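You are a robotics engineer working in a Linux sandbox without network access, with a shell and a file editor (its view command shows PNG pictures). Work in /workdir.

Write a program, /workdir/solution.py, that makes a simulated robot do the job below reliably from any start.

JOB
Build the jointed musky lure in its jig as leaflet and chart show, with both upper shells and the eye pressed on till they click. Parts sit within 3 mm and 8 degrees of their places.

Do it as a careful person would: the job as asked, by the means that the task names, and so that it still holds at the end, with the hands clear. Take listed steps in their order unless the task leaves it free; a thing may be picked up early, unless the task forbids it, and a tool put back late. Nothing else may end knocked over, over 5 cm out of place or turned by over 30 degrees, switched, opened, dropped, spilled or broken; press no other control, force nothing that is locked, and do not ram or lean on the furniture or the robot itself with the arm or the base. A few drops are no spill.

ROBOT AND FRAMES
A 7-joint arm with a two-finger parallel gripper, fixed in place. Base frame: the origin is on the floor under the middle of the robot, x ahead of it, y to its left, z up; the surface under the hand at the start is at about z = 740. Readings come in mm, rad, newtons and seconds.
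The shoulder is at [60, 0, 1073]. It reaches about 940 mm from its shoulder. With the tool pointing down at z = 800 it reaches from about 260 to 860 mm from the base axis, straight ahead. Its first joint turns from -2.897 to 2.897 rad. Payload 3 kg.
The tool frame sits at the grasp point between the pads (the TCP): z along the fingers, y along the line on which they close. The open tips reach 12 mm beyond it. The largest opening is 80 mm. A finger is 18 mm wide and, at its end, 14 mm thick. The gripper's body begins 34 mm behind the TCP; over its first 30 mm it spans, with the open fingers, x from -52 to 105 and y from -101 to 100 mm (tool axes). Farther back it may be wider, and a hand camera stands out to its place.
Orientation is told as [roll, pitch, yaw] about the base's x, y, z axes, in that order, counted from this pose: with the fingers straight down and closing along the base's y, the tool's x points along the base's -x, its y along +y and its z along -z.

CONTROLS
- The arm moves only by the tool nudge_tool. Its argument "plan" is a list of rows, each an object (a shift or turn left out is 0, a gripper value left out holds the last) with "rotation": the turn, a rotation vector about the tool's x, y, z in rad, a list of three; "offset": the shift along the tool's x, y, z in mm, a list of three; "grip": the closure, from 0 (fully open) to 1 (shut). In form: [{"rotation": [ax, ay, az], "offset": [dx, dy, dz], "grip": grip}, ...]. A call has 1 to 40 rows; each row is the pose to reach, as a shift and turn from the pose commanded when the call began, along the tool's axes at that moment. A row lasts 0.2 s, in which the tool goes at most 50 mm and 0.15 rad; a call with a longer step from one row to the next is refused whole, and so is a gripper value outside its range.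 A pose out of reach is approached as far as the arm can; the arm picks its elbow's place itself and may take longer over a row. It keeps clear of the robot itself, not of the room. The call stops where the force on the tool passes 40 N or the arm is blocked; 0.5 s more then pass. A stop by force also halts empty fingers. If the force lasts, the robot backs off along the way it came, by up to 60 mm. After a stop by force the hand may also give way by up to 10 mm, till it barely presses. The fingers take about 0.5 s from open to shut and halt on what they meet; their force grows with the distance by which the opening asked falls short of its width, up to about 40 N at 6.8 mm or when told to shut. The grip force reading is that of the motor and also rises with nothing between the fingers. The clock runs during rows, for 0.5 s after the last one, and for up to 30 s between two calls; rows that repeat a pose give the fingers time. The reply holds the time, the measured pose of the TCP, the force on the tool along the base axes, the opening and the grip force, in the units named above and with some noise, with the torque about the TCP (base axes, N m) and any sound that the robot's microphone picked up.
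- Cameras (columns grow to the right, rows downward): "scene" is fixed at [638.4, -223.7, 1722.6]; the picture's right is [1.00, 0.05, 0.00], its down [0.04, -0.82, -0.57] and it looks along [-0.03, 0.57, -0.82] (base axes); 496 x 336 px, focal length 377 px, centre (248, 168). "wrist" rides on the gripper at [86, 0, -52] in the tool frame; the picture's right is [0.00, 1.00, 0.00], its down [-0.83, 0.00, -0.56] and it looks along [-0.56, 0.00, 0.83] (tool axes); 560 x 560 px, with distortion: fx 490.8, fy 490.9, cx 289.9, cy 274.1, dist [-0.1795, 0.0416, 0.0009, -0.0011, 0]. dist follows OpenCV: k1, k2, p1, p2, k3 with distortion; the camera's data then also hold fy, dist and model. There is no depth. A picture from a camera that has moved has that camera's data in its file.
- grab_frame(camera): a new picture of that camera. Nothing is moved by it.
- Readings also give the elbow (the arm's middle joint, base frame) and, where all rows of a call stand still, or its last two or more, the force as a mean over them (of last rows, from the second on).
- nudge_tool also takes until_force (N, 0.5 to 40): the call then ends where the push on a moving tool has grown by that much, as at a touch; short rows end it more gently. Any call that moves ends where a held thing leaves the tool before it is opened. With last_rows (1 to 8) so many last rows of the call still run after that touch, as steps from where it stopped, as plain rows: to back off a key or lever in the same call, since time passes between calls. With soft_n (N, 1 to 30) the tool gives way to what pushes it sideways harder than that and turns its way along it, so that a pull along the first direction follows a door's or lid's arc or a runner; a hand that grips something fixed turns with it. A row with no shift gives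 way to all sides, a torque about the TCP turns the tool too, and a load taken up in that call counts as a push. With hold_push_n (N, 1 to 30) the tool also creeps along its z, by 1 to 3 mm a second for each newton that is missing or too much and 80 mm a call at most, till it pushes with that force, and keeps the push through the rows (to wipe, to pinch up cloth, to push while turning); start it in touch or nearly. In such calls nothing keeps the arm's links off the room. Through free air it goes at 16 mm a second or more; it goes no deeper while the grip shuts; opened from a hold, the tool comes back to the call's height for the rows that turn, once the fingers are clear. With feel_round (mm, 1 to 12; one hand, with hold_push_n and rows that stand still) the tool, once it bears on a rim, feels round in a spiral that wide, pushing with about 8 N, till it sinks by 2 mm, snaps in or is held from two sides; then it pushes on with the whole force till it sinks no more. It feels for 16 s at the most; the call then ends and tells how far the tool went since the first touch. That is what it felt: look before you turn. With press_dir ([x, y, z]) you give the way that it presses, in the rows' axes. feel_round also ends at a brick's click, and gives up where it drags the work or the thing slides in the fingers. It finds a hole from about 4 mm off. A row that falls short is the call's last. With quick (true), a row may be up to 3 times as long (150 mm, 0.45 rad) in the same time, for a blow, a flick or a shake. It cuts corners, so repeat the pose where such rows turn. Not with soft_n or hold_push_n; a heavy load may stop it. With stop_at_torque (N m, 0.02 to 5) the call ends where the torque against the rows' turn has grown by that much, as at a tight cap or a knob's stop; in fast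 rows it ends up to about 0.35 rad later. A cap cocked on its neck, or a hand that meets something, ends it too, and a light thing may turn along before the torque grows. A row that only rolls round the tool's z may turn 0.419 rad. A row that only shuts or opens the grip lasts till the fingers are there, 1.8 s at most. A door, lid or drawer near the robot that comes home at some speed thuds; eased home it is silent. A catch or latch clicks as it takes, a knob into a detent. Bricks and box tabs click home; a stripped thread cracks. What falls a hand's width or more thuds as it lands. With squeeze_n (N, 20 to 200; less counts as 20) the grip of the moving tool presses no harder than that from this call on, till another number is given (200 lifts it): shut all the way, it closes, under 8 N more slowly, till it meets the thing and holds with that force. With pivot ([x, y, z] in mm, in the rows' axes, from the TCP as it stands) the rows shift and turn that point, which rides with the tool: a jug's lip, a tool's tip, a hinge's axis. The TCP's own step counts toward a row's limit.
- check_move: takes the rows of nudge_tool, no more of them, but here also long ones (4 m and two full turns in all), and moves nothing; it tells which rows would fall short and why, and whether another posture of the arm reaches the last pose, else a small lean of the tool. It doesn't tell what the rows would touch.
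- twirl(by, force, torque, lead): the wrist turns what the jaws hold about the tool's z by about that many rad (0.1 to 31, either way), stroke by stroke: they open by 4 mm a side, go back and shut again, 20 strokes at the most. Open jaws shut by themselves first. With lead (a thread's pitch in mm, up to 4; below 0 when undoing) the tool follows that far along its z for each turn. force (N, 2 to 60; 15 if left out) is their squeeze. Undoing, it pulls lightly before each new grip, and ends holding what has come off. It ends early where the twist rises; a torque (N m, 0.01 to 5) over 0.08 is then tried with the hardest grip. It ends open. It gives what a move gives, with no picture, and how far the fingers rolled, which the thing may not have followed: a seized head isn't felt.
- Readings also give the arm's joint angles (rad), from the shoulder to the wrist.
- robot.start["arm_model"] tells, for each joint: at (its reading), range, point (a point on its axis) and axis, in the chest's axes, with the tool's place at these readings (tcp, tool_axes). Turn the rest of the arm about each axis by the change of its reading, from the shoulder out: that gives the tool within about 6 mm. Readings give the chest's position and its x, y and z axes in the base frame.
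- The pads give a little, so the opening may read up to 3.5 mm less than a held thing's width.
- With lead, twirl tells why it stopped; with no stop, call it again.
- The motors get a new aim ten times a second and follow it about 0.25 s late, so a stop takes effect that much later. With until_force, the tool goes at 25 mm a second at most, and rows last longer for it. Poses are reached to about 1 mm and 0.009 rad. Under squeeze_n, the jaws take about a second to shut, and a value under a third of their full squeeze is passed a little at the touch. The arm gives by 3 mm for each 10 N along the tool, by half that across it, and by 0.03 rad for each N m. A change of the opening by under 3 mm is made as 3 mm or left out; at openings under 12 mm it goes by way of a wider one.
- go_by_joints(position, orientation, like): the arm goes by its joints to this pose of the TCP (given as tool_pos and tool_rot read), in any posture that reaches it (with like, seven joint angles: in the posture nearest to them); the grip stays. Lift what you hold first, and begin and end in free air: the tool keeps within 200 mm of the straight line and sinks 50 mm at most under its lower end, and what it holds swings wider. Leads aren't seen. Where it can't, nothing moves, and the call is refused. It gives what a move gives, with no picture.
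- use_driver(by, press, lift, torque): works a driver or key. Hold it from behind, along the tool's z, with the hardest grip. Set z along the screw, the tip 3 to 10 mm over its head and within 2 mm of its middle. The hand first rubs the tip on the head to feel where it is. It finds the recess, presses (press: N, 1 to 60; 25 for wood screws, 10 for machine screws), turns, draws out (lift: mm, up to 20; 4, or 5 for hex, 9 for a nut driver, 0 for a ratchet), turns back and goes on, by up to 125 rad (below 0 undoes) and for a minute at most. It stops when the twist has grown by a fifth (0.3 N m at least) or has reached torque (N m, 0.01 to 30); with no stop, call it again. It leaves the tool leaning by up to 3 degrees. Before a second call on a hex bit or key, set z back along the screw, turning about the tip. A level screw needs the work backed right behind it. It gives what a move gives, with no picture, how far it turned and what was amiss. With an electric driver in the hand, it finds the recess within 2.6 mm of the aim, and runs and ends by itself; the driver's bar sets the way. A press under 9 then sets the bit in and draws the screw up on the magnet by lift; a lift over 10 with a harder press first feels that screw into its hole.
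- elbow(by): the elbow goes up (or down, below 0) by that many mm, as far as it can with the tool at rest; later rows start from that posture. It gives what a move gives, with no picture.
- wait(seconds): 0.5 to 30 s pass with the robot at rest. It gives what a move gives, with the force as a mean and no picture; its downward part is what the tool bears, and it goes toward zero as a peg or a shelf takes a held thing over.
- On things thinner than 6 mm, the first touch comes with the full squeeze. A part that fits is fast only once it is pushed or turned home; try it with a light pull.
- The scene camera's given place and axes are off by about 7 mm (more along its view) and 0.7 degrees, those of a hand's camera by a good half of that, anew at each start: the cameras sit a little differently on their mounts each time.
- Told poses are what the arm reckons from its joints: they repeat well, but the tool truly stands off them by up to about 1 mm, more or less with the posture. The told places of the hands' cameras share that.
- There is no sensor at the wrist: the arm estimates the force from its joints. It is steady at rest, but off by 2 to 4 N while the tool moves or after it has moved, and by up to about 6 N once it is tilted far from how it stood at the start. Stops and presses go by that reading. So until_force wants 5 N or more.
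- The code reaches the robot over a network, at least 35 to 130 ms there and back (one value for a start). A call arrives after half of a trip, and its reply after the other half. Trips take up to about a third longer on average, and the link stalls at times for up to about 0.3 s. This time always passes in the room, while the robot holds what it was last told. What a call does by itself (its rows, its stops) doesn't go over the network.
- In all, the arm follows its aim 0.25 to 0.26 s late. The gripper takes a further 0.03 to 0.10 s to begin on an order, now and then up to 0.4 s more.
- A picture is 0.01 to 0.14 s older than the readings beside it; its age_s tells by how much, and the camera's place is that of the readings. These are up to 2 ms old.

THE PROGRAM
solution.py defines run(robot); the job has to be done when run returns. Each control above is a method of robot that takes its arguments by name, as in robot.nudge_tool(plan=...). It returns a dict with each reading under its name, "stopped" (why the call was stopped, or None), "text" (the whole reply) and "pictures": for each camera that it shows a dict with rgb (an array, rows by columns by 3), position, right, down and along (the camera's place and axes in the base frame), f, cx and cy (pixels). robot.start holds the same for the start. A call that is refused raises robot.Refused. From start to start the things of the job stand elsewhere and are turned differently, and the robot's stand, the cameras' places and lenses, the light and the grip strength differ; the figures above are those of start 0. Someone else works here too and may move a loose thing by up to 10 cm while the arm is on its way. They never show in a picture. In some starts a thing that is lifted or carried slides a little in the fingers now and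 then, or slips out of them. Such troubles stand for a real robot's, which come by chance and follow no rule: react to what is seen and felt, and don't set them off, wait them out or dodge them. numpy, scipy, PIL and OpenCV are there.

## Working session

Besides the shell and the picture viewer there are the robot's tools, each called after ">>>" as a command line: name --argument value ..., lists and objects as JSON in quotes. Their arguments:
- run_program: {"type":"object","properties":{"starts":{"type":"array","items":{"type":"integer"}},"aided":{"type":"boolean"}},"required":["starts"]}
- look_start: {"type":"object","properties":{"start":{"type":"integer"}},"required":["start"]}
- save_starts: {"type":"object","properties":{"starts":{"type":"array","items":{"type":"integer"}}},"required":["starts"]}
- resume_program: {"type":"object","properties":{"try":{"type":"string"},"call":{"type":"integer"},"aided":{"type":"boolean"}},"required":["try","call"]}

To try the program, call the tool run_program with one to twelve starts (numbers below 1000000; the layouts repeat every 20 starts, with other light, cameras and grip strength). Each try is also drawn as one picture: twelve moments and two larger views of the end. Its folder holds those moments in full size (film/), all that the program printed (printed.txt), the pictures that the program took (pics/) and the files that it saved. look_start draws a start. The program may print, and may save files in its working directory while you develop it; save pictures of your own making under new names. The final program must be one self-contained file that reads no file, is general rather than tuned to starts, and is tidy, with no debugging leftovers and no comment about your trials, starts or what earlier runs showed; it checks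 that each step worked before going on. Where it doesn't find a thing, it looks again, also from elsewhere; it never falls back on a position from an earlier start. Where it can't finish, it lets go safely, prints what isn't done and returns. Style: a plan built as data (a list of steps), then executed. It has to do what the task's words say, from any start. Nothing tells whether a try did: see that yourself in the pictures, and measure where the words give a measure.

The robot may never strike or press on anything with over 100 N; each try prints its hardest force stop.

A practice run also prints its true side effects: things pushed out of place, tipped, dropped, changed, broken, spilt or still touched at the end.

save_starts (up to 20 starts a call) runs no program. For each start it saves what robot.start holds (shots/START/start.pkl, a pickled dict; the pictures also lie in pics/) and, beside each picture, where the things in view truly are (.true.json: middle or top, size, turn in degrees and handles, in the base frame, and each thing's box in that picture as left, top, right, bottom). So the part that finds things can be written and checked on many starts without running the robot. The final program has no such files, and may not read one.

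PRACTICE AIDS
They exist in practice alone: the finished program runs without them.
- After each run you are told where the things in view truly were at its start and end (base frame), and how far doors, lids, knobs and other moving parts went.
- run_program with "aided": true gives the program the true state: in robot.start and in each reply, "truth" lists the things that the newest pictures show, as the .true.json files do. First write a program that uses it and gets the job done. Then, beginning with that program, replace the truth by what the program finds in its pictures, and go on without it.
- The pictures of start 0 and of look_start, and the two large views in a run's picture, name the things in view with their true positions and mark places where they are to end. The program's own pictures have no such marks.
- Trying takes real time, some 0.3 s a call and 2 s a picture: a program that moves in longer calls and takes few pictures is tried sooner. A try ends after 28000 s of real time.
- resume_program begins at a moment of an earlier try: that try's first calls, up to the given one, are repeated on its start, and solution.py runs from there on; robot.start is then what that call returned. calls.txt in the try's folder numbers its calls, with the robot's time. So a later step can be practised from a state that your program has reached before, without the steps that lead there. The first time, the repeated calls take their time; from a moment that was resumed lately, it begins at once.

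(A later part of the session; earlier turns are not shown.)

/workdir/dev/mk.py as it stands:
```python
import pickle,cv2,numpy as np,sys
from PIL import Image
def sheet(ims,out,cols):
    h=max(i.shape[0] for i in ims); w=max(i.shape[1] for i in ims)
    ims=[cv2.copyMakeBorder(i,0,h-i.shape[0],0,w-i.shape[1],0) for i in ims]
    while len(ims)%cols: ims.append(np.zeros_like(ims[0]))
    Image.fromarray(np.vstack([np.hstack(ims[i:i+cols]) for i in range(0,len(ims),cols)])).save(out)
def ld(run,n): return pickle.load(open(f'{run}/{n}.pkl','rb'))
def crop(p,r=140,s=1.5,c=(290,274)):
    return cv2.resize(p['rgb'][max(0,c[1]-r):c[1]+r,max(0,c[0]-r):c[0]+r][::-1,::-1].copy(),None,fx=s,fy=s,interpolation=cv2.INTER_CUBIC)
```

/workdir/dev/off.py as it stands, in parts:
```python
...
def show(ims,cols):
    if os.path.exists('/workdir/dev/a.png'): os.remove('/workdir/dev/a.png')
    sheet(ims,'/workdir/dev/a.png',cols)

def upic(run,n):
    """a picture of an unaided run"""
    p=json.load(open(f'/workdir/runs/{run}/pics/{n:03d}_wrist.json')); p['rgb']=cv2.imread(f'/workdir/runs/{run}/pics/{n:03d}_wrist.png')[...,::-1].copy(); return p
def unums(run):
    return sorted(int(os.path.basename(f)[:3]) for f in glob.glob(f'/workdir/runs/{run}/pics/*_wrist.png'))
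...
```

>>> run_program --starts '[4000,4001,4002,4003,4004,4005,4006,4007,4008,4009,4010,4011]'

```text
start 4000: the program ran to its end; ended at 532 s after 326 calls; force stops 0; side effects: none; picture: runs/045_start4000/film.png
truly, at the start (base frame, mm): lower head shell middle [226.0, 548.0, 749.0], turned 112.0 degrees; lower tail shell middle [282.0, 738.0, 749.0], turned -143.0 degrees; wire hanger middle [426.0, 308.0, 748.0], turned -179.0 degrees; wire hanger middle [462.0, 592.0, 748.0], turned 138.0 degrees; wire hanger middle [321.0, 469.0, 748.0], turned -102.0 degrees; joint link middle [399.0, 369.0, 748.0], turned 31.0 degrees; large ballast slug middle [804.0, 342.0, 748.0], turned -142.0 degrees; small ballast slug middle [565.0, 251.0, 748.0], turned 121.0 degrees; rattle chamber middle [571.0, 518.0, 748.0], turned -151.0 degrees; diving lip middle [731.0, 365.0, 763.0], turned -62.0 degrees; upper head shell middle [897.0, 124.0, 751.0], turned -146.0 degrees; upper tail shell middle [744.0, 210.0, 749.0], turned 29.0 degrees; glass eye middle [693.0, 294.0, 745.0], turned 48.0 degrees
truly, at the end (base frame, mm): lower head shell middle [568.0, 388.0, 761.0], turned -45.0 degrees; lower tail shell middle [461.0, 494.0, 761.0], turned -45.0 degrees; wire hanger middle [426.0, 527.0, 769.0], turned 136.0 degrees; wire hanger middle [563.0, 360.0, 769.0], turned -134.0 degrees; wire hanger middle [627.0, 330.0, 769.0], turned -44.0 degrees; wire hanger middle [440.0, 490.0, 769.0], turned -136.0 degrees; joint link middle [502.0, 454.0, 769.0], turned -46.0 degrees; diving lip middle [578.0, 332.0, 770.0], turned -44.0 degrees; upper head shell middle [568.0, 388.0, 781.0], turned -45.0 degrees; upper tail shell middle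 [461.0, 494.0, 779.0], turned -44.0 degrees; glass eye middle [605.0, 351.0, 793.0], turned -11.0 degrees; slotted block middle [727.0, 363.0, 747.0], turned -62.0 degrees; lure chart middle [913.0, 440.0, 873.0], turned -43.0 degrees; leaflet middle [612.0, 807.0, 873.0], turned -43.0 degrees
Trying again: the lower tail shell is not where it was.
Trying again: the wire hanger has slid in the fingers.
Trying again: the part has slipped from the fingers.
The lure is built.

start 4001: the program ran to its end; ended at 463 s after 278 calls; force stops 0; side effects: none; picture: runs/045_start4001/film.png
truly, at the start (base frame, mm): lower head shell middle [229.0, 395.0, 749.0], turned 66.0 degrees; lower tail shell middle [374.0, 712.0, 749.0], turned 137.0 degrees; wire hanger middle [296.0, 603.0, 748.0], turned -66.0 degrees; wire hanger middle [312.0, 791.0, 748.0], turned 10.0 degrees; wire hanger middle [121.0, 716.0, 748.0], turned -102.0 degrees; wire hanger middle [509.0, 586.0, 748.0], turned -65.0 degrees; joint link middle [549.0, 608.0, 748.0], turned -39.0 degrees; large ballast slug middle [666.0, 227.0, 748.0], turned 22.0 degrees; small ballast slug middle [729.0, 295.0, 748.0], turned 23.0 degrees; rattle chamber middle [392.0, 384.0, 748.0], turned 5.0 degrees; diving lip middle [610.0, 526.0, 763.0], turned -77.0 degrees; upper head shell middle [407.0, 205.0, 751.0], turned 157.0 degrees; upper tail shell middle [797.0, 336.0, 749.0], turned 101.0 degrees; glass eye middle [576.0, 242.0, 745.0], turned -61.0 degrees; slotted block middle [605.0, 525.0, 747.0], turned -77.0 degrees
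truly, at the end (base frame, mm): lower head shell middle [532.0, 423.0, 761.0], turned -45.0 degrees; lower tail shell middle [425.0, 529.0, 761.0], turned -45.0 degrees; wire hanger middle [405.0, 524.0, 769.0], turned -138.0 degrees; wire hanger middle [590.0, 365.0, 769.0], turned -45.0 degrees; wire hanger middle [391.0, 562.0, 769.0], turned 135.0 degrees; wire hanger middle [526.0, 395.0, 769.0], turned -137.0 degrees; joint link middle [466.0, 488.0, 769.0], turned -45.0 degrees; diving lip middle [542.0, 367.0, 770.0], turned -44.0 degrees; upper head shell middle [532.0, 423.0, 781.0], turned -44.0 degrees; upper tail shell middle [425.0, 529.0, 779.0], turned -45.0 degrees; glass eye middle [570.0, 387.0, 793.0], turned -62.0 degrees; slotted block middle [605.0, 525.0, 747.0], turned -77.0 degrees; leaflet middle [534.0, 855.0, 873.0], turned -45.0 degrees; lure chart middle [880.0, 542.0, 873.0], turned -40.0 degrees
The lure is built.

start 4002: the program ran to its end; ended at 546 s after 329 calls; force stops 0; side effects: none; picture: runs/045_start4002/film.png
truly, at the start (base frame, mm): lower head shell middle [219.0, 577.0, 749.0], turned 30.0 degrees; lower tail shell middle [364.0, 820.0, 749.0], turned 119.0 degrees; wire hanger middle [441.0, 395.0, 748.0], turned 9.0 degrees; wire hanger middle [315.0, 394.0, 748.0], turned -173.0 degrees; joint link middle [734.0, 451.0, 748.0], turned -30.0 degrees; large ballast slug middle [640.0, 271.0, 748.0], turned 42.0 degrees; small ballast slug middle [469.0, 326.0, 748.0], turned 15.0 degrees; rattle chamber middle [615.0, 530.0, 748.0], turned -50.0 degrees; diving lip middle [691.0, 512.0, 763.0], turned -61.0 degrees; upper head shell middle [727.0, 195.0, 751.0], turned -124.0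 degrees; upper tail shell middle [519.0, 235.0, 749.0], turned 68.0 degrees; glass eye middle [737.0, 88.0, 745.0], turned 68.0 degrees; slotted block middle [687.0, 509.0, 747.0], turned -61.0 degrees
truly, at the end (base frame, mm): lower head shell middle [533.0, 422.0, 761.0], turned -45.0 degrees; lower tail shell middle [426.0, 529.0, 761.0], turned -45.0 degrees; wire hanger middle [528.0, 395.0, 769.0], turned -134.0 degrees; wire hanger middle [407.0, 524.0, 769.0], turned -133.0 degrees; wire hanger middle [392.0, 562.0, 769.0], turned 136.0 degrees; wire hanger middle [591.0, 363.0, 769.0], turned -47.0 degrees; joint link middle [467.0, 489.0, 769.0], turned -45.0 degrees; diving lip middle [542.0, 365.0, 770.0], turned -45.0 degrees; upper head shell middle [533.0, 422.0, 781.0], turned -45.0 degrees; upper tail shell middle [426.0, 529.0, 779.0], turned -44.0 degrees; glass eye middle [569.0, 385.0, 793.0], turned 96.0 degrees; slotted block middle [687.0, 509.0, 747.0], turned -61.0 degrees; lure chart middle [886.0, 536.0, 873.0], turned -48.0 degrees
Trying again: the lower tail shell is not where it was.
Trying again: the part has slipped from the fingers.
The lure is built.

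start 4003: the program ran to its end; ended at 506 s after 316 calls; force stops 0; side effects: none; picture: runs/045_start4003/film.png
truly, at the start (base frame, mm): lower head shell middle [307.0, 426.0, 749.0], turned -15.0 degrees; lower tail shell middle [230.0, 650.0, 749.0], turned -150.0 degrees; wire hanger middle [334.0, 623.0, 748.0], turned -42.0 degrees; wire hanger middle [362.0, 822.0, 748.0], turned 75.0 degrees; wire hanger middle [341.0, 735.0, 748.0], turned -70.0 degrees; joint link middle [299.0, 794.0, 748.0], turned -116.0 degrees; large ballast slug middle [425.0, 288.0, 748.0], turned -20.0 degrees; small ballast slug middle [607.0, 137.0, 748.0], turned 3.0 degrees; rattle chamber middle [629.0, 460.0, 748.0], turned -27.0 degrees; diving lip middle [719.0, 433.0, 763.0], turned -17.0 degrees; upper head shell middle [829.0, 259.0, 751.0], turned -56.0 degrees; upper tail shell middle [725.0, 176.0, 749.0], turned -56.0 degrees; glass eye middle [504.0, 306.0, 745.0], turned 158.0 degrees
truly, at the end (base frame, mm): lower head shell middle [568.0, 388.0, 761.0], turned -45.0 degrees; lower tail shell middle [461.0, 494.0, 761.0], turned -45.0 degrees; wire hanger middle [425.0, 527.0, 769.0], turned 137.0 degrees; wire hanger middle [440.0, 490.0, 769.0], turned -136.0 degrees; wire hanger middle [626.0, 330.0, 769.0], turned -47.0 degrees; wire hanger middle [562.0, 360.0, 769.0], turned -136.0 degrees; joint link middle [502.0, 454.0, 769.0], turned 135.0 degrees; diving lip middle [576.0, 332.0, 770.0], turned -45.0 degrees; upper head shell middle [568.0, 388.0, 781.0], turned -45.0 degrees; upper tail shell middle [461.0, 494.0, 779.0], turned -45.0 degrees; glass eye middle [605.0, 351.0, 793.0], turned -157.0 degrees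; slotted block middle [718.0, 428.0, 747.0], turned -17.0 degrees; lure chart middle [912.0, 492.0, 873.0], turned -51.0 degrees; leaflet middle [576.0, 832.0, 873.0], turned -46.0 degrees
The lure is built.

start 4004: the program ran to its end; ended at 692 s after 388 calls; force stops 0; side effects: none; picture: runs/045_start4004/film.png
truly, at the start (base frame, mm): lower head shell middle [229.0, 414.0, 749.0], turned -29.0 degrees; lower tail shell middle [396.0, 672.0, 749.0], turned 18.0 degrees; wire hanger middle [285.0, 789.0, 748.0], turned 140.0 degrees; wire hanger middle [376.0, 391.0, 748.0], turned 119.0 degrees; wire hanger middle [478.0, 612.0, 748.0], turned -112.0 degrees; wire hanger middle [220.0, 822.0, 748.0], turned 76.0 degrees; joint link middle [294.0, 697.0, 748.0], turned 156.0 degrees; large ballast slug middle [579.0, 577.0, 748.0], turned -93.0 degrees; small ballast slug middle [703.0, 306.0, 748.0], turned -56.0 degrees; rattle chamber middle [757.0, 383.0, 748.0], turned 31.0 degrees; diving lip middle [719.0, 456.0, 763.0], turned -33.0 degrees; upper head shell middle [690.0, 206.0, 751.0], turned 126.0 degrees; upper tail shell middle [662.0, 98.0, 749.0], turned 122.0 degrees; glass eye middle [761.0, 245.0, 745.0], turned 25.0 degrees; slotted block middle [716.0, 452.0, 747.0], turned -33.0 degrees
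truly, at the end (base frame, mm): lower head shell middle [568.0, 387.0, 761.0], turned -45.0 degrees; lower tail shell middle [461.0, 494.0, 761.0], turned -45.0 degrees; wire hanger middle [563.0, 360.0, 769.0], turned -136.0 degrees; wire hanger middle [441.0, 489.0, 769.0], turned -133.0 degrees; wire hanger middle [427.0, 527.0, 769.0], turned 136.0 degrees; wire hanger middle [627.0, 329.0, 769.0], turned -46.0 degrees; joint link middle [503.0, 453.0, 769.0], turned 136.0 degrees; diving lip middle [577.0, 331.0, 770.0], turned -45.0 degrees; upper head shell middle [568.0, 387.0, 781.0], turned -46.0 degrees; upper tail shell middle [461.0, 494.0, 779.0], turned -45.0 degrees; glass eye middle [605.0, 350.0, 793.0], turned 39.0 degrees; slotted block middle [716.0, 452.0, 747.0], turned -33.0 degrees; lure chart middle [905.0, 498.0, 873.0], turned -45.0 degrees; leaflet middle [574.0, 812.0, 873.0], turned -41.0 degrees
Trying again: the part has slipped from the fingers.
Trying again: the small slug has slid in the fingers.
Trying again: the part has slipped from the fingers.
Trying again: the part has slipped from the fingers.
Trying again: the part has slipped from the fingers.
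The lure is built.

start 4005: the program ran to its end; ended at 401 s after 257 calls; force stops 0; side effects: none; picture: runs/045_start4005/film.png
truly, at the start (base frame, mm): lower head shell middle [313.0, 383.0, 749.0], turned -105.0 degrees; lower tail shell middle [237.0, 660.0, 749.0], turned -69.0 degrees; wire hanger middle [123.0, 681.0, 748.0], turned -135.0 degrees; joint link middle [156.0, 554.0, 748.0], turned -70.0 degrees; large ballast slug middle [518.0, 159.0, 748.0], turned -105.0 degrees; small ballast slug middle [478.0, 264.0, 748.0], turned -132.0 degrees; rattle chamber middle [456.0, 356.0, 748.0], turned -133.0 degrees; diving lip middle [624.0, 468.0, 763.0], turned -43.0 degrees; upper head shell middle [836.0, 272.0, 751.0], turned -31.0 degrees; upper tail shell middle [507.0, 602.0, 749.0], turned 111.0 degrees; glass eye middle [586.0, 565.0, 745.0], turned -131.0 degrees
truly, at the end (base frame, mm): lower head shell middle [497.0, 458.0, 761.0], turned -45.0 degrees; lower tail shell middle [390.0, 565.0, 761.0], turned -45.0 degrees; wire hanger middle [492.0, 431.0, 769.0], turned -133.0 degrees; wire hanger middle [355.0, 598.0, 769.0], turned 137.0 degrees; wire hanger middle [370.0, 560.0, 769.0], turned -133.0 degrees; wire hanger middle [556.0, 400.0, 769.0], turned -44.0 degrees; joint link middle [431.0, 525.0, 769.0], turned 135.0 degrees; diving lip middle [506.0, 402.0, 770.0], turned -42.0 degrees; upper head shell middle [497.0, 458.0, 781.0], turned -45.0 degrees; upper tail shell middle [390.0, 565.0, 779.0], turned -44.0 degrees; glass eye middle [534.0, 421.0, 793.0], turned -112.0 degrees; slotted block middle [621.0, 464.0, 747.0], turned -43.0 degrees; leaflet middle [470.0, 894.0, 873.0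], turned -39.0 degrees; lure chart middle [857.0, 581.0, 873.0], turned -35.0 degrees
Trying again: the wire hanger has slid in the fingers.
The lure is built.

start 4006: the program ran to its end; ended at 693 s after 399 calls; force stops 0; side effects: none; picture: runs/045_start4006/film.png
truly, at the start (base frame, mm): lower head shell middle [218.0, 437.0, 749.0], turned 104.0 degrees; lower tail shell middle [226.0, 645.0, 749.0], turned 108.0 degrees; joint link middle [526.0, 619.0, 748.0], turned -118.0 degrees; large ballast slug middle [745.0, 282.0, 748.0], turned 101.0 degrees; rattle chamber middle [729.0, 323.0, 748.0], turned 45.0 degrees; diving lip middle [659.0, 466.0, 763.0], turned -75.0 degrees; upper head shell middle [564.0, 112.0, 751.0], turned 174.0 degrees; upper tail shell middle [773.0, 80.0, 749.0], turned 31.0 degrees; glass eye middle [838.0, 175.0, 745.0], turned -87.0 degrees; slotted block middle [654.0, 465.0, 747.0], turned -75.0 degrees
truly, at the end (base frame, mm): lower head shell middle [533.0, 422.0, 761.0], turned -45.0 degrees; lower tail shell middle [425.0, 528.0, 761.0], turned -45.0 degrees; wire hanger middle [405.0, 523.0, 769.0], turned -135.0 degrees; wire hanger middle [529.0, 395.0, 769.0], turned -134.0 degrees; wire hanger middle [390.0, 562.0, 769.0], turned 136.0 degrees; wire hanger middle [592.0, 365.0, 769.0], turned -44.0 degrees; joint link middle [467.0, 488.0, 769.0], turned -45.0 degrees; diving lip middle [542.0, 366.0, 770.0], turned -45.0 degrees; upper head shell middle [533.0, 422.0, 781.0], turned -44.0 degrees; upper tail shell middle [425.0, 528.0, 779.0], turned -45.0 degrees; glass eye middle [570.0, 386.0, 793.0], turned -29.0 degrees; slotted block middle [654.0, 465.0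, 747.0], turned -75.0 degrees; leaflet middle [536.0, 831.0, 873.0], turned -49.0 degrees; lure chart middle [894.0, 512.0, 873.0], turned -33.0 degrees
Trying again: the fingers met something.
Trying again: the part has slipped from the fingers.
Trying again: the wire hanger is not where it was.
Trying again: the part has slipped from the fingers.
Trying again: the wire hanger is not in the fingers.
The lure is built.

start 4007: the program ran to its end; ended at 614 s after 369 calls; force stops 0; side effects: none; picture: runs/045_start4007/film.png
truly, at the start (base frame, mm): lower head shell middle [186.0, 701.0, 749.0], turned -45.0 degrees; wire hanger middle [338.0, 796.0, 748.0], turned -167.0 degrees; wire hanger middle [342.0, 702.0, 748.0], turned -112.0 degrees; wire hanger middle [312.0, 724.0, 748.0], turned -126.0 degrees; joint link middle [458.0, 647.0, 748.0], turned 82.0 degrees; large ballast slug middle [357.0, 450.0, 748.0], turned -21.0 degrees; small ballast slug middle [633.0, 355.0, 748.0], turned -178.0 degrees; rattle chamber middle [689.0, 329.0, 748.0], turned -34.0 degrees; diving lip middle [589.0, 572.0, 763.0], turned -61.0 degrees; upper head shell middle [490.0, 266.0, 751.0], turned 127.0 degrees; upper tail shell middle [758.0, 227.0, 749.0], turned 113.0 degrees; glass eye middle [525.0, 591.0, 745.0], turned -79.0 degrees
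truly, at the end (base frame, mm): lower head shell middle [497.0, 458.0, 761.0], turned -45.0 degrees; lower tail shell middle [390.0, 565.0, 761.0], turned -45.0 degrees; wire hanger middle [556.0, 399.0, 769.0], turned -45.0 degrees; wire hanger middle [356.0, 598.0, 769.0], turned 136.0 degrees; wire hanger middle [369.0, 561.0, 769.0], turned -136.0 degrees; wire hanger middle [492.0, 430.0, 769.0], turned -135.0 degrees; joint link middle [431.0, 525.0, 769.0], turned -46.0 degrees; diving lip middle [507.0, 402.0, 770.0], turned -45.0 degrees; upper head shell middle [497.0, 458.0, 781.0], turned -46.0 degrees; upper tail shell middle [390.0, 565.0, 779.0], turned -45.0 degrees; glass eye middle [534.0, 421.0, 793.0], turned 160.0 degrees; slotted block middle [584.0, 570.0, 747.0], turned -61.0 degrees; lure chart middle [831.0, 566.0, 873.0], turned -40.0 degrees; leaflet middle [503.0, 895.0, 873.0], turned -51.0 degrees
Trying again: the lower head shell has slid in the fingers.
Trying again: the part has slipped from the fingers.
Trying again: the part has slipped from the fingers.
Trying again: the part has slipped from the fingers.
The lure is built.

start 4008: the program ran to its end; ended at 519 s after 314 calls; force stops 0; side effects: none; picture: runs/045_start4008/film.png
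truly, at the start (base frame, mm): lower head shell middle [277.0, 808.0, 749.0], turned -43.0 degrees; lower tail shell middle [416.0, 713.0, 749.0], turned -41.0 degrees; wire hanger middle [261.0, 373.0, 748.0], turned 158.0 degrees; wire hanger middle [264.0, 513.0, 748.0], turned 37.0 degrees; wire hanger middle [195.0, 491.0, 748.0], turned 62.0 degrees; joint link middle [684.0, 476.0, 748.0], turned 135.0 degrees; large ballast slug middle [510.0, 639.0, 748.0], turned 153.0 degrees; small ballast slug middle [552.0, 235.0, 748.0], turned 112.0 degrees; rattle chamber middle [749.0, 243.0, 748.0], turned 83.0 degrees; diving lip middle [712.0, 376.0, 763.0], turned -47.0 degrees; upper head shell middle [656.0, 97.0, 751.0], turned 94.0 degrees; upper tail shell middle [851.0, 151.0, 749.0], turned 172.0 degrees; glass eye middle [814.0, 371.0, 745.0], turned -62.0 degrees
truly, at the end (base frame, mm): lower head shell middle [568.0, 388.0, 761.0], turned -45.0 degrees; lower tail shell middle [461.0, 494.0, 761.0], turned -45.0 degrees; wire hanger middle [426.0, 528.0, 769.0], turned 136.0 degrees; wire hanger middle [626.0, 331.0, 769.0], turned -45.0 degrees; wire hanger middle [441.0, 490.0, 769.0], turned -133.0 degrees; wire hanger middle [562.0, 361.0, 769.0], turned -136.0 degrees; joint link middle [502.0, 454.0, 769.0], turned 134.0 degrees; diving lip middle [578.0, 332.0, 770.0], turned -44.0 degrees; upper head shell middle [568.0, 388.0, 781.0], turned -45.0 degrees; upper tail shell middle [461.0, 494.0, 779.0], turned -44.0 degrees; glass eye middle [605.0, 351.0, 793.0], turned -47.0 degrees; slotted block middle [708.0, 372.0, 747.0], turned -47.0 degrees; leaflet middle [587.0, 802.0, 873.0], turned -44.0 degrees; lure chart middle [910.0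, 497.0, 873.0], turned -42.0 degrees
Trying again: the lower tail shell is not where it was.
The lure is built.

start 4009: the program ran to its end; ended at 819 s after 481 calls; force stops 1, the hardest at 45 N; side effects: none; picture: runs/045_start4009/film.png
truly, at the start (base frame, mm): lower head shell middle [206.0, 690.0, 749.0], turned -53.0 degrees; lower tail shell middle [98.0, 568.0, 749.0], turned 71.0 degrees; wire hanger middle [401.0, 678.0, 748.0], turned -135.0 degrees; wire hanger middle [521.0, 633.0, 748.0], turned -112.0 degrees; joint link middle [356.0, 405.0, 748.0], turned 41.0 degrees; large ballast slug middle [569.0, 568.0, 748.0], turned -88.0 degrees; small ballast slug middle [752.0, 390.0, 748.0], turned -120.0 degrees; rattle chamber middle [551.0, 492.0, 748.0], turned -166.0 degrees; diving lip middle [644.0, 422.0, 763.0], turned -13.0 degrees; upper head shell middle [511.0, 145.0, 751.0], turned 109.0 degrees; upper tail shell middle [773.0, 158.0, 749.0], turned 20.0 degrees; glass eye middle [712.0, 376.0, 745.0], turned 179.0 degrees
truly, at the end (base frame, mm): lower head shell middle [497.0, 457.0, 761.0], turned -45.0 degrees; lower tail shell middle [391.0, 564.0, 761.0], turned -45.0 degrees; wire hanger middle [370.0, 561.0, 769.0], turned -138.0 degrees; wire hanger middle [356.0, 598.0, 769.0], turned 135.0 degrees; wire hanger middle [556.0, 400.0, 769.0], turned -44.0 degrees; wire hanger middle [492.0, 430.0, 769.0], turned -135.0 degrees; joint link middle [432.0, 524.0, 769.0], turned -46.0 degrees; diving lip middle [507.0, 401.0, 770.0], turned -43.0 degrees; upper head shell middle [497.0, 457.0, 781.0], turned -45.0 degrees; upper tail shell middle [391.0, 564.0, 779.0], turned -45.0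 degrees; glass eye middle [534.0, 420.0, 793.0], turned -163.0 degrees; slotted block middle [643.0, 418.0, 747.0], turned -13.0 degrees; leaflet middle [539.0, 886.0, 873.0], turned -33.0 degrees; lure chart middle [860.0, 562.0, 873.0], turned -46.0 degrees
Trying again: the part has slipped from the fingers.
Trying again: the wire hanger has slid in the fingers.
Trying again: the part has slipped from the fingers.
Trying again: the diving lip has slid in the fingers.
Trying again: the upper tail shell does not sit in its place.
Trying again: the upper tail shell is not in the fingers.
Trying again: the part has slipped from the fingers.
The lure is built.

start 4010: the program ran to its end; ended at 490 s after 290 calls; force stops 0; side effects: none; picture: runs/045_start4010/film.png
truly, at the start (base frame, mm): lower head shell middle [291.0, 605.0, 749.0], turned -44.0 degrees; lower tail shell middle [307.0, 783.0, 749.0], turned -111.0 degrees; wire hanger middle [456.0, 265.0, 748.0], turned 61.0 degrees; wire hanger middle [215.0, 709.0, 748.0], turned 123.0 degrees; wire hanger middle [474.0, 662.0, 748.0], turned -32.0 degrees; wire hanger middle [283.0, 518.0, 748.0], turned -107.0 degrees; joint link middle [485.0, 582.0, 748.0], turned -167.0 degrees; large ballast slug middle [672.0, 466.0, 748.0], turned 130.0 degrees; small ballast slug middle [770.0, 328.0, 748.0], turned 83.0 degrees; rattle chamber middle [517.0, 240.0, 748.0], turned -10.0 degrees; diving lip middle [766.0, 423.0, 763.0], turned -23.0 degrees; upper head shell middle [855.0, 213.0, 751.0], turned 141.0 degrees; upper tail shell middle [650.0, 143.0, 749.0], turned 69.0 degrees; glass eye middle [786.0, 129.0, 745.0], turned 162.0 degrees
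truly, at the end (base frame, mm): lower head shell middle [604.0, 352.0, 761.0], turned -45.0 degrees; lower tail shell middle [497.0, 458.0, 761.0], turned -45.0 degrees; wire hanger middle [661.0, 294.0, 769.0], turned -45.0 degrees; wire hanger middle [477.0, 455.0, 769.0], turned -137.0 degrees; wire hanger middle [599.0, 324.0, 769.0], turned -133.0 degrees; wire hanger middle [463.0, 492.0, 769.0], turned 134.0 degrees; joint link middle [538.0, 418.0, 769.0], turned 134.0 degrees; diving lip middle [614.0, 296.0, 770.0], turned -45.0 degrees; upper head shell middle [604.0, 352.0, 781.0], turned -45.0 degrees; upper tail shell middle [497.0, 458.0, 779.0], turned -45.0 degrees; glass eye middle [641.0, 315.0, 793.0], turned -167.0 degrees; slotted block middle [764.0, 419.0, 747.0], turned -23.0 degrees; lure chart middle [944.0, 465.0, 873.0], turned -44.0 degrees; leaflet middle [605.0, 799.0, 873.0], turned -44.0 degrees
Trying again: the fingers met something.
Trying again: the part has slipped from the fingers.
The lure is built.

start 4011: the program ran to its end; ended at 382 s after 251 calls; force stops 0; side effects: none; picture: runs/045_start4011/film.png
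truly, at the start (base frame, mm): lower head shell middle [282.0, 710.0, 749.0], turned 166.0 degrees; lower tail shell middle [199.0, 424.0, 749.0], turned -110.0 degrees; wire hanger middle [418.0, 259.0, 748.0], turned -119.0 degrees; wire hanger middle [588.0, 463.0, 748.0], turned 85.0 degrees; wire hanger middle [346.0, 366.0, 748.0], turned -165.0 degrees; wire hanger middle [355.0, 441.0, 748.0], turned -178.0 degrees; joint link middle [500.0, 597.0, 748.0], turned 123.0 degrees; large ballast slug middle [532.0, 247.0, 748.0], turned -28.0 degrees; rattle chamber middle [571.0, 534.0, 748.0], turned 176.0 degrees; diving lip middle [664.0, 445.0, 763.0], turned -30.0 degrees; upper head shell middle [805.0, 271.0, 751.0], turned -35.0 degrees; upper tail shell middle [638.0, 59.0, 749.0], turned 5.0 degrees; glass eye middle [875.0, 163.0, 745.0], turned -164.0 degrees
truly, at the end (base frame, mm): lower head shell middle [568.0, 388.0, 761.0], turned -45.0 degrees; lower tail shell middle [461.0, 494.0, 761.0], turned -45.0 degrees; wire hanger middle [563.0, 361.0, 769.0], turned -136.0 degrees; wire hanger middle [627.0, 329.0, 769.0], turned -47.0 degrees; wire hanger middle [426.0, 527.0, 769.0], turned 136.0 degrees; wire hanger middle [441.0, 490.0, 769.0], turned -133.0 degrees; joint link middle [502.0, 454.0, 769.0], turned 134.0 degrees; diving lip middle [577.0, 331.0, 770.0], turned -45.0 degrees; upper head shell middle [568.0, 388.0, 781.0], turned -44.0 degrees; upper tail shell middle [461.0, 494.0, 779.0], turned -45.0 degrees; glass eye middle [605.0, 351.0, 793.0], turned -149.0 degrees; slotted block middle [661.0, 441.0, 747.0], turned -30.0 degrees; leaflet middle [595.0, 777.0, 873.0], turned -52.0 degrees; lure chart middle [936.0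, 476.0, 873.0], turned -46.0 degrees
The lure is built.
```

```bash
cd /workdir && cat final.sh; cp solution.py dev/final_045.py; cmp solution.py runs/045_start4000/solution.py && wc -l solution.py; python3 dev/inside.py dev/in045a.png 045_start4000 045_start4001 045_start4002 045_start4003; python3 dev/inside.py dev/in045b.png 045_start4004 045_start4005 045_start4006 045_start4007; python3 dev/inside.py dev/in045c.png 045_start4008 045_start4009 045_start4010 045_start4011
```

```text
#!/bin/sh
# the program without development lines
cat src/[0-9]*.py | grep -v '#dbg$' > solution.py
python3 -m pyflakes solution.py 2>/dev/null; python3 -c "import ast;ast.parse(open('solution.py').read())"; grep -c dbg solution.py
2079 solution.py
045_start4000 [('289', [453.0, 485.0]), ('306', [557.0, 380.0]), ('322', [558.0, 379.0])]
045_start4001 [('229', [417.0, 519.0]), ('244', [419.0, 520.0]), ('261', [522.0, 415.0])]
045_start4002 [('307', [419.0, 518.0]), ('326', [523.0, 414.0])]
045_start4003 [('275', [451.0, 487.0]), ('296', [557.0, 380.0]), ('312', [557.0, 380.0])]
045_start4004 [('371', [452.0, 483.0]), ('389', [556.0, 379.0])]
045_start4005 [('232', [381.0, 553.0]), ('249', [488.0, 449.0])]
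045_start4006 [('391', [419.0, 521.0]), ('408', [524.0, 414.0])]
045_start4007 [('289', [383.0, 554.0]), ('311', [384.0, 554.0]), ('328', [488.0, 449.0]), ('353', [489.0, 448.0]), ('369', [488.0, 449.0])]
045_start4008 [('280', [452.0, 486.0]), ('298', [557.0, 380.0])]
045_start4009 [('374', [383.0, 555.0]), ('399', [381.0, 553.0]), ('431', [383.0, 555.0]), ('474', [383.0, 554.0]), ('493', [489.0, 450.0])]
045_start4010 [('222', [488.0, 450.0]), ('241', [487.0, 449.0]), ('260', [592.0, 344.0]), ('285', [593.0, 345.0])]
045_start4011 [('219', [451.0, 487.0]), ('237', [555.0, 382.0])]
```

View /workdir/dev/in045a.png

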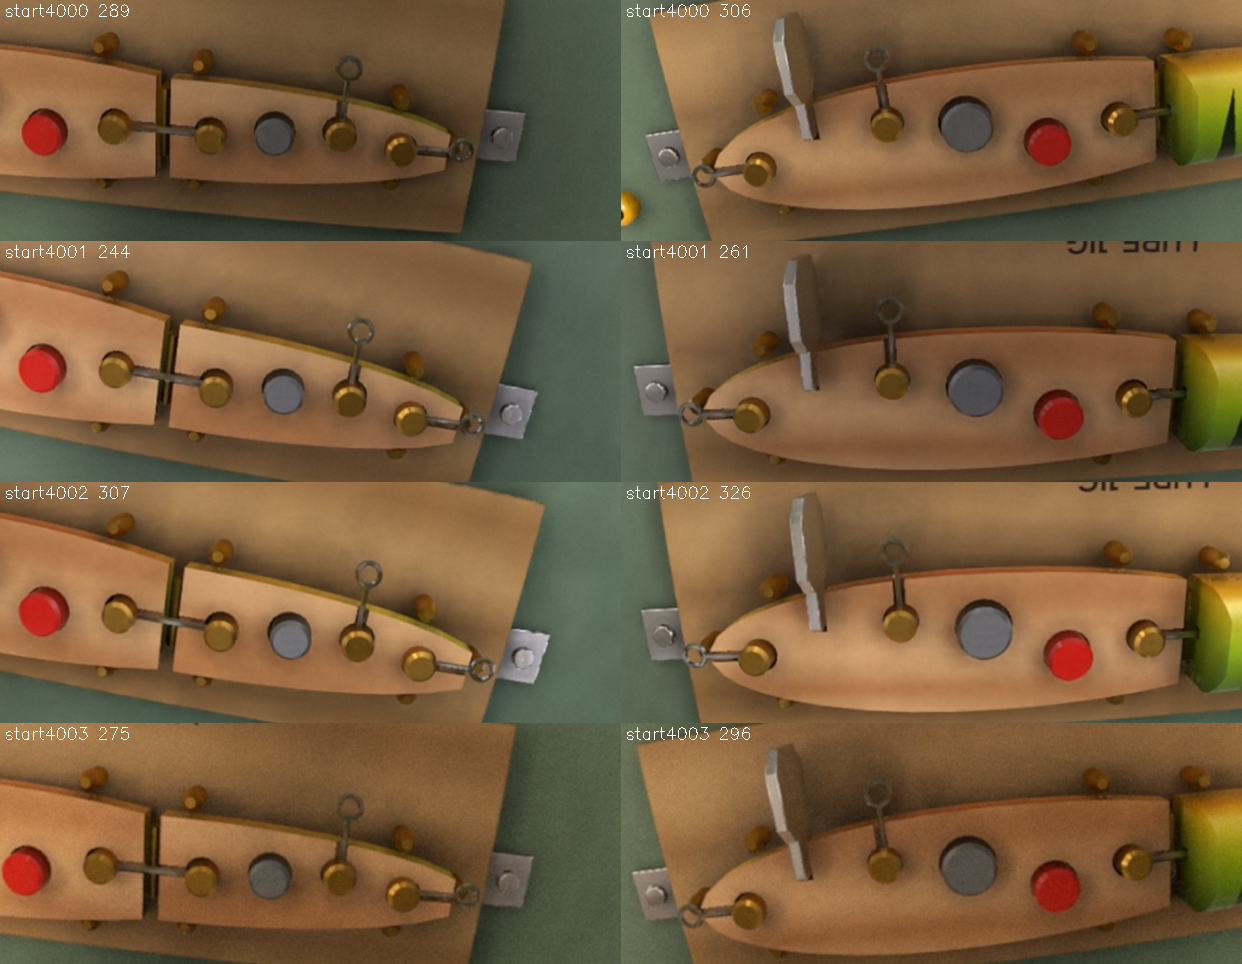

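View /workdir/dev/in045b.png

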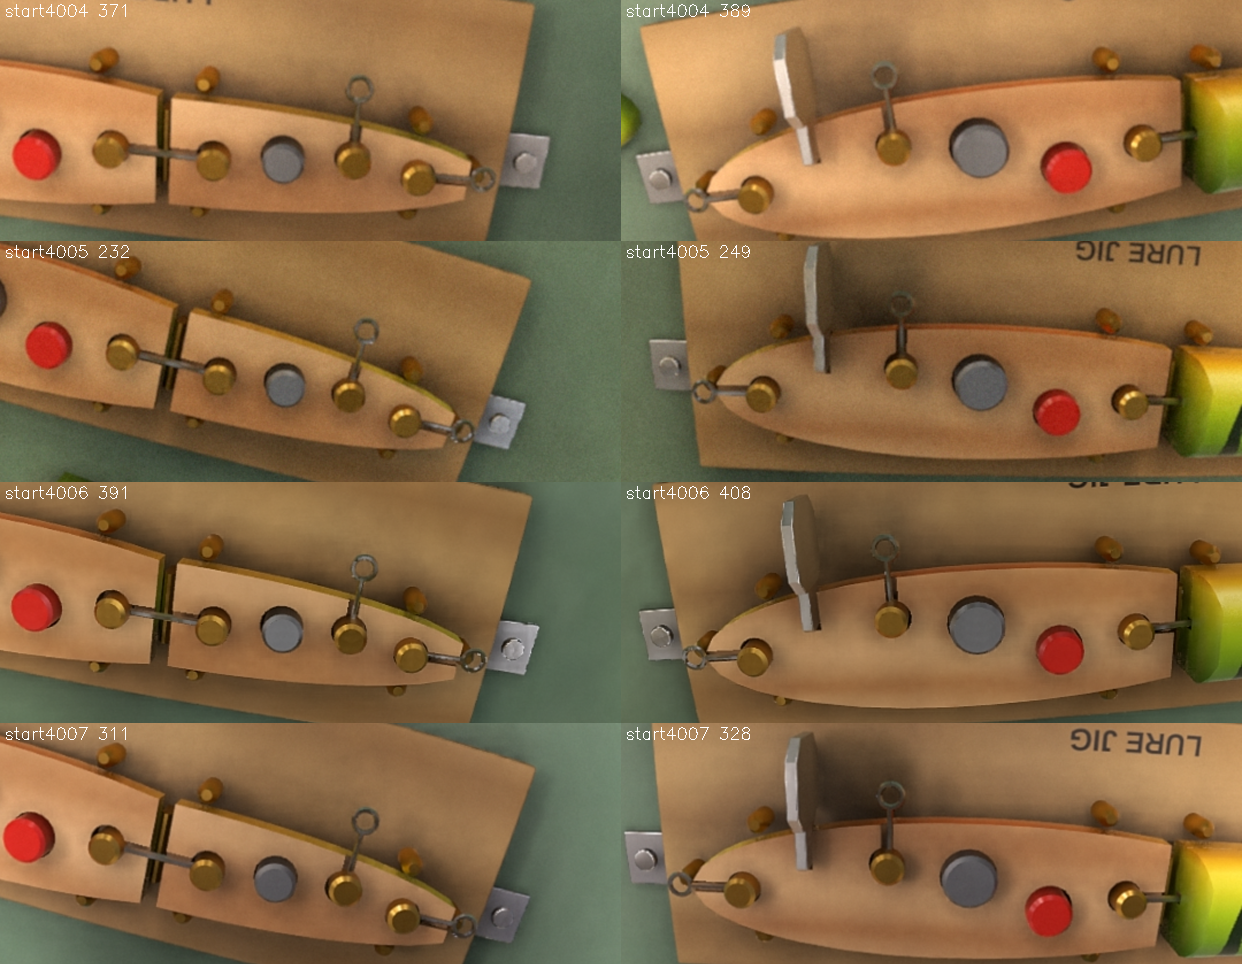

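View /workdir/dev/in045c.png

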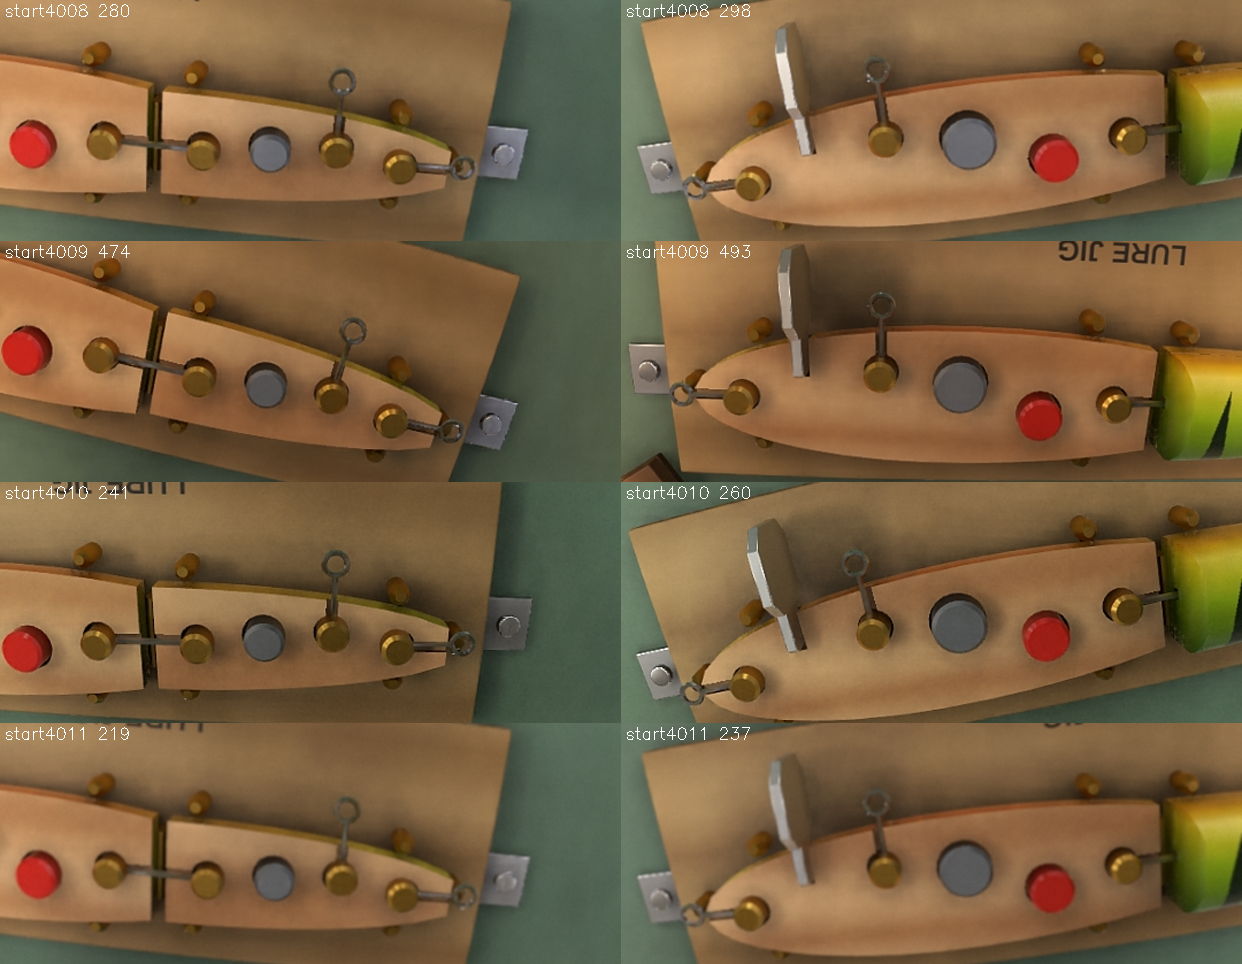

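```bash
cd /workdir/dev && python3 - <<'E'
from off import *
run='045_start4009'
ns=[n for n in unums(run) if 372<=n<=480]
print(ns)
ims=[]
for n in ns:
    im=np.clip(upic(run,n)['rgb']*1.2,0,255).astype(np.uint8)[::-1,::-1].copy(); cv2.putText(im,str(n),(10,50),0,1.6,(255,0,0),3); ims.append(cv2.resize(im,(280,280),interpolation=cv2.INTER_AREA))
show(ims[:36],6)
E
cat ../runs/045_start4009/printed.txt
```

```text
[372, 374, 377, 381, 384, 397, 399, 402, 404, 406, 408, 411, 413, 420, 422, 424, 427, 429, 431, 433, 437, 442, 444, 446, 449, 451, 453, 463, 465, 468, 470, 472, 474, 476, 480]
Trying again: the part has slipped from the fingers.
Trying again: the wire hanger has slid in the fingers.
Trying again: the part has slipped from the fingers.
Trying again: the diving lip has slid in the fingers.
Trying again: the upper tail shell does not sit in its place.
Trying again: the upper tail shell is not in the fingers.
Trying again: the part has slipped from the fingers.
The lure is built.
```

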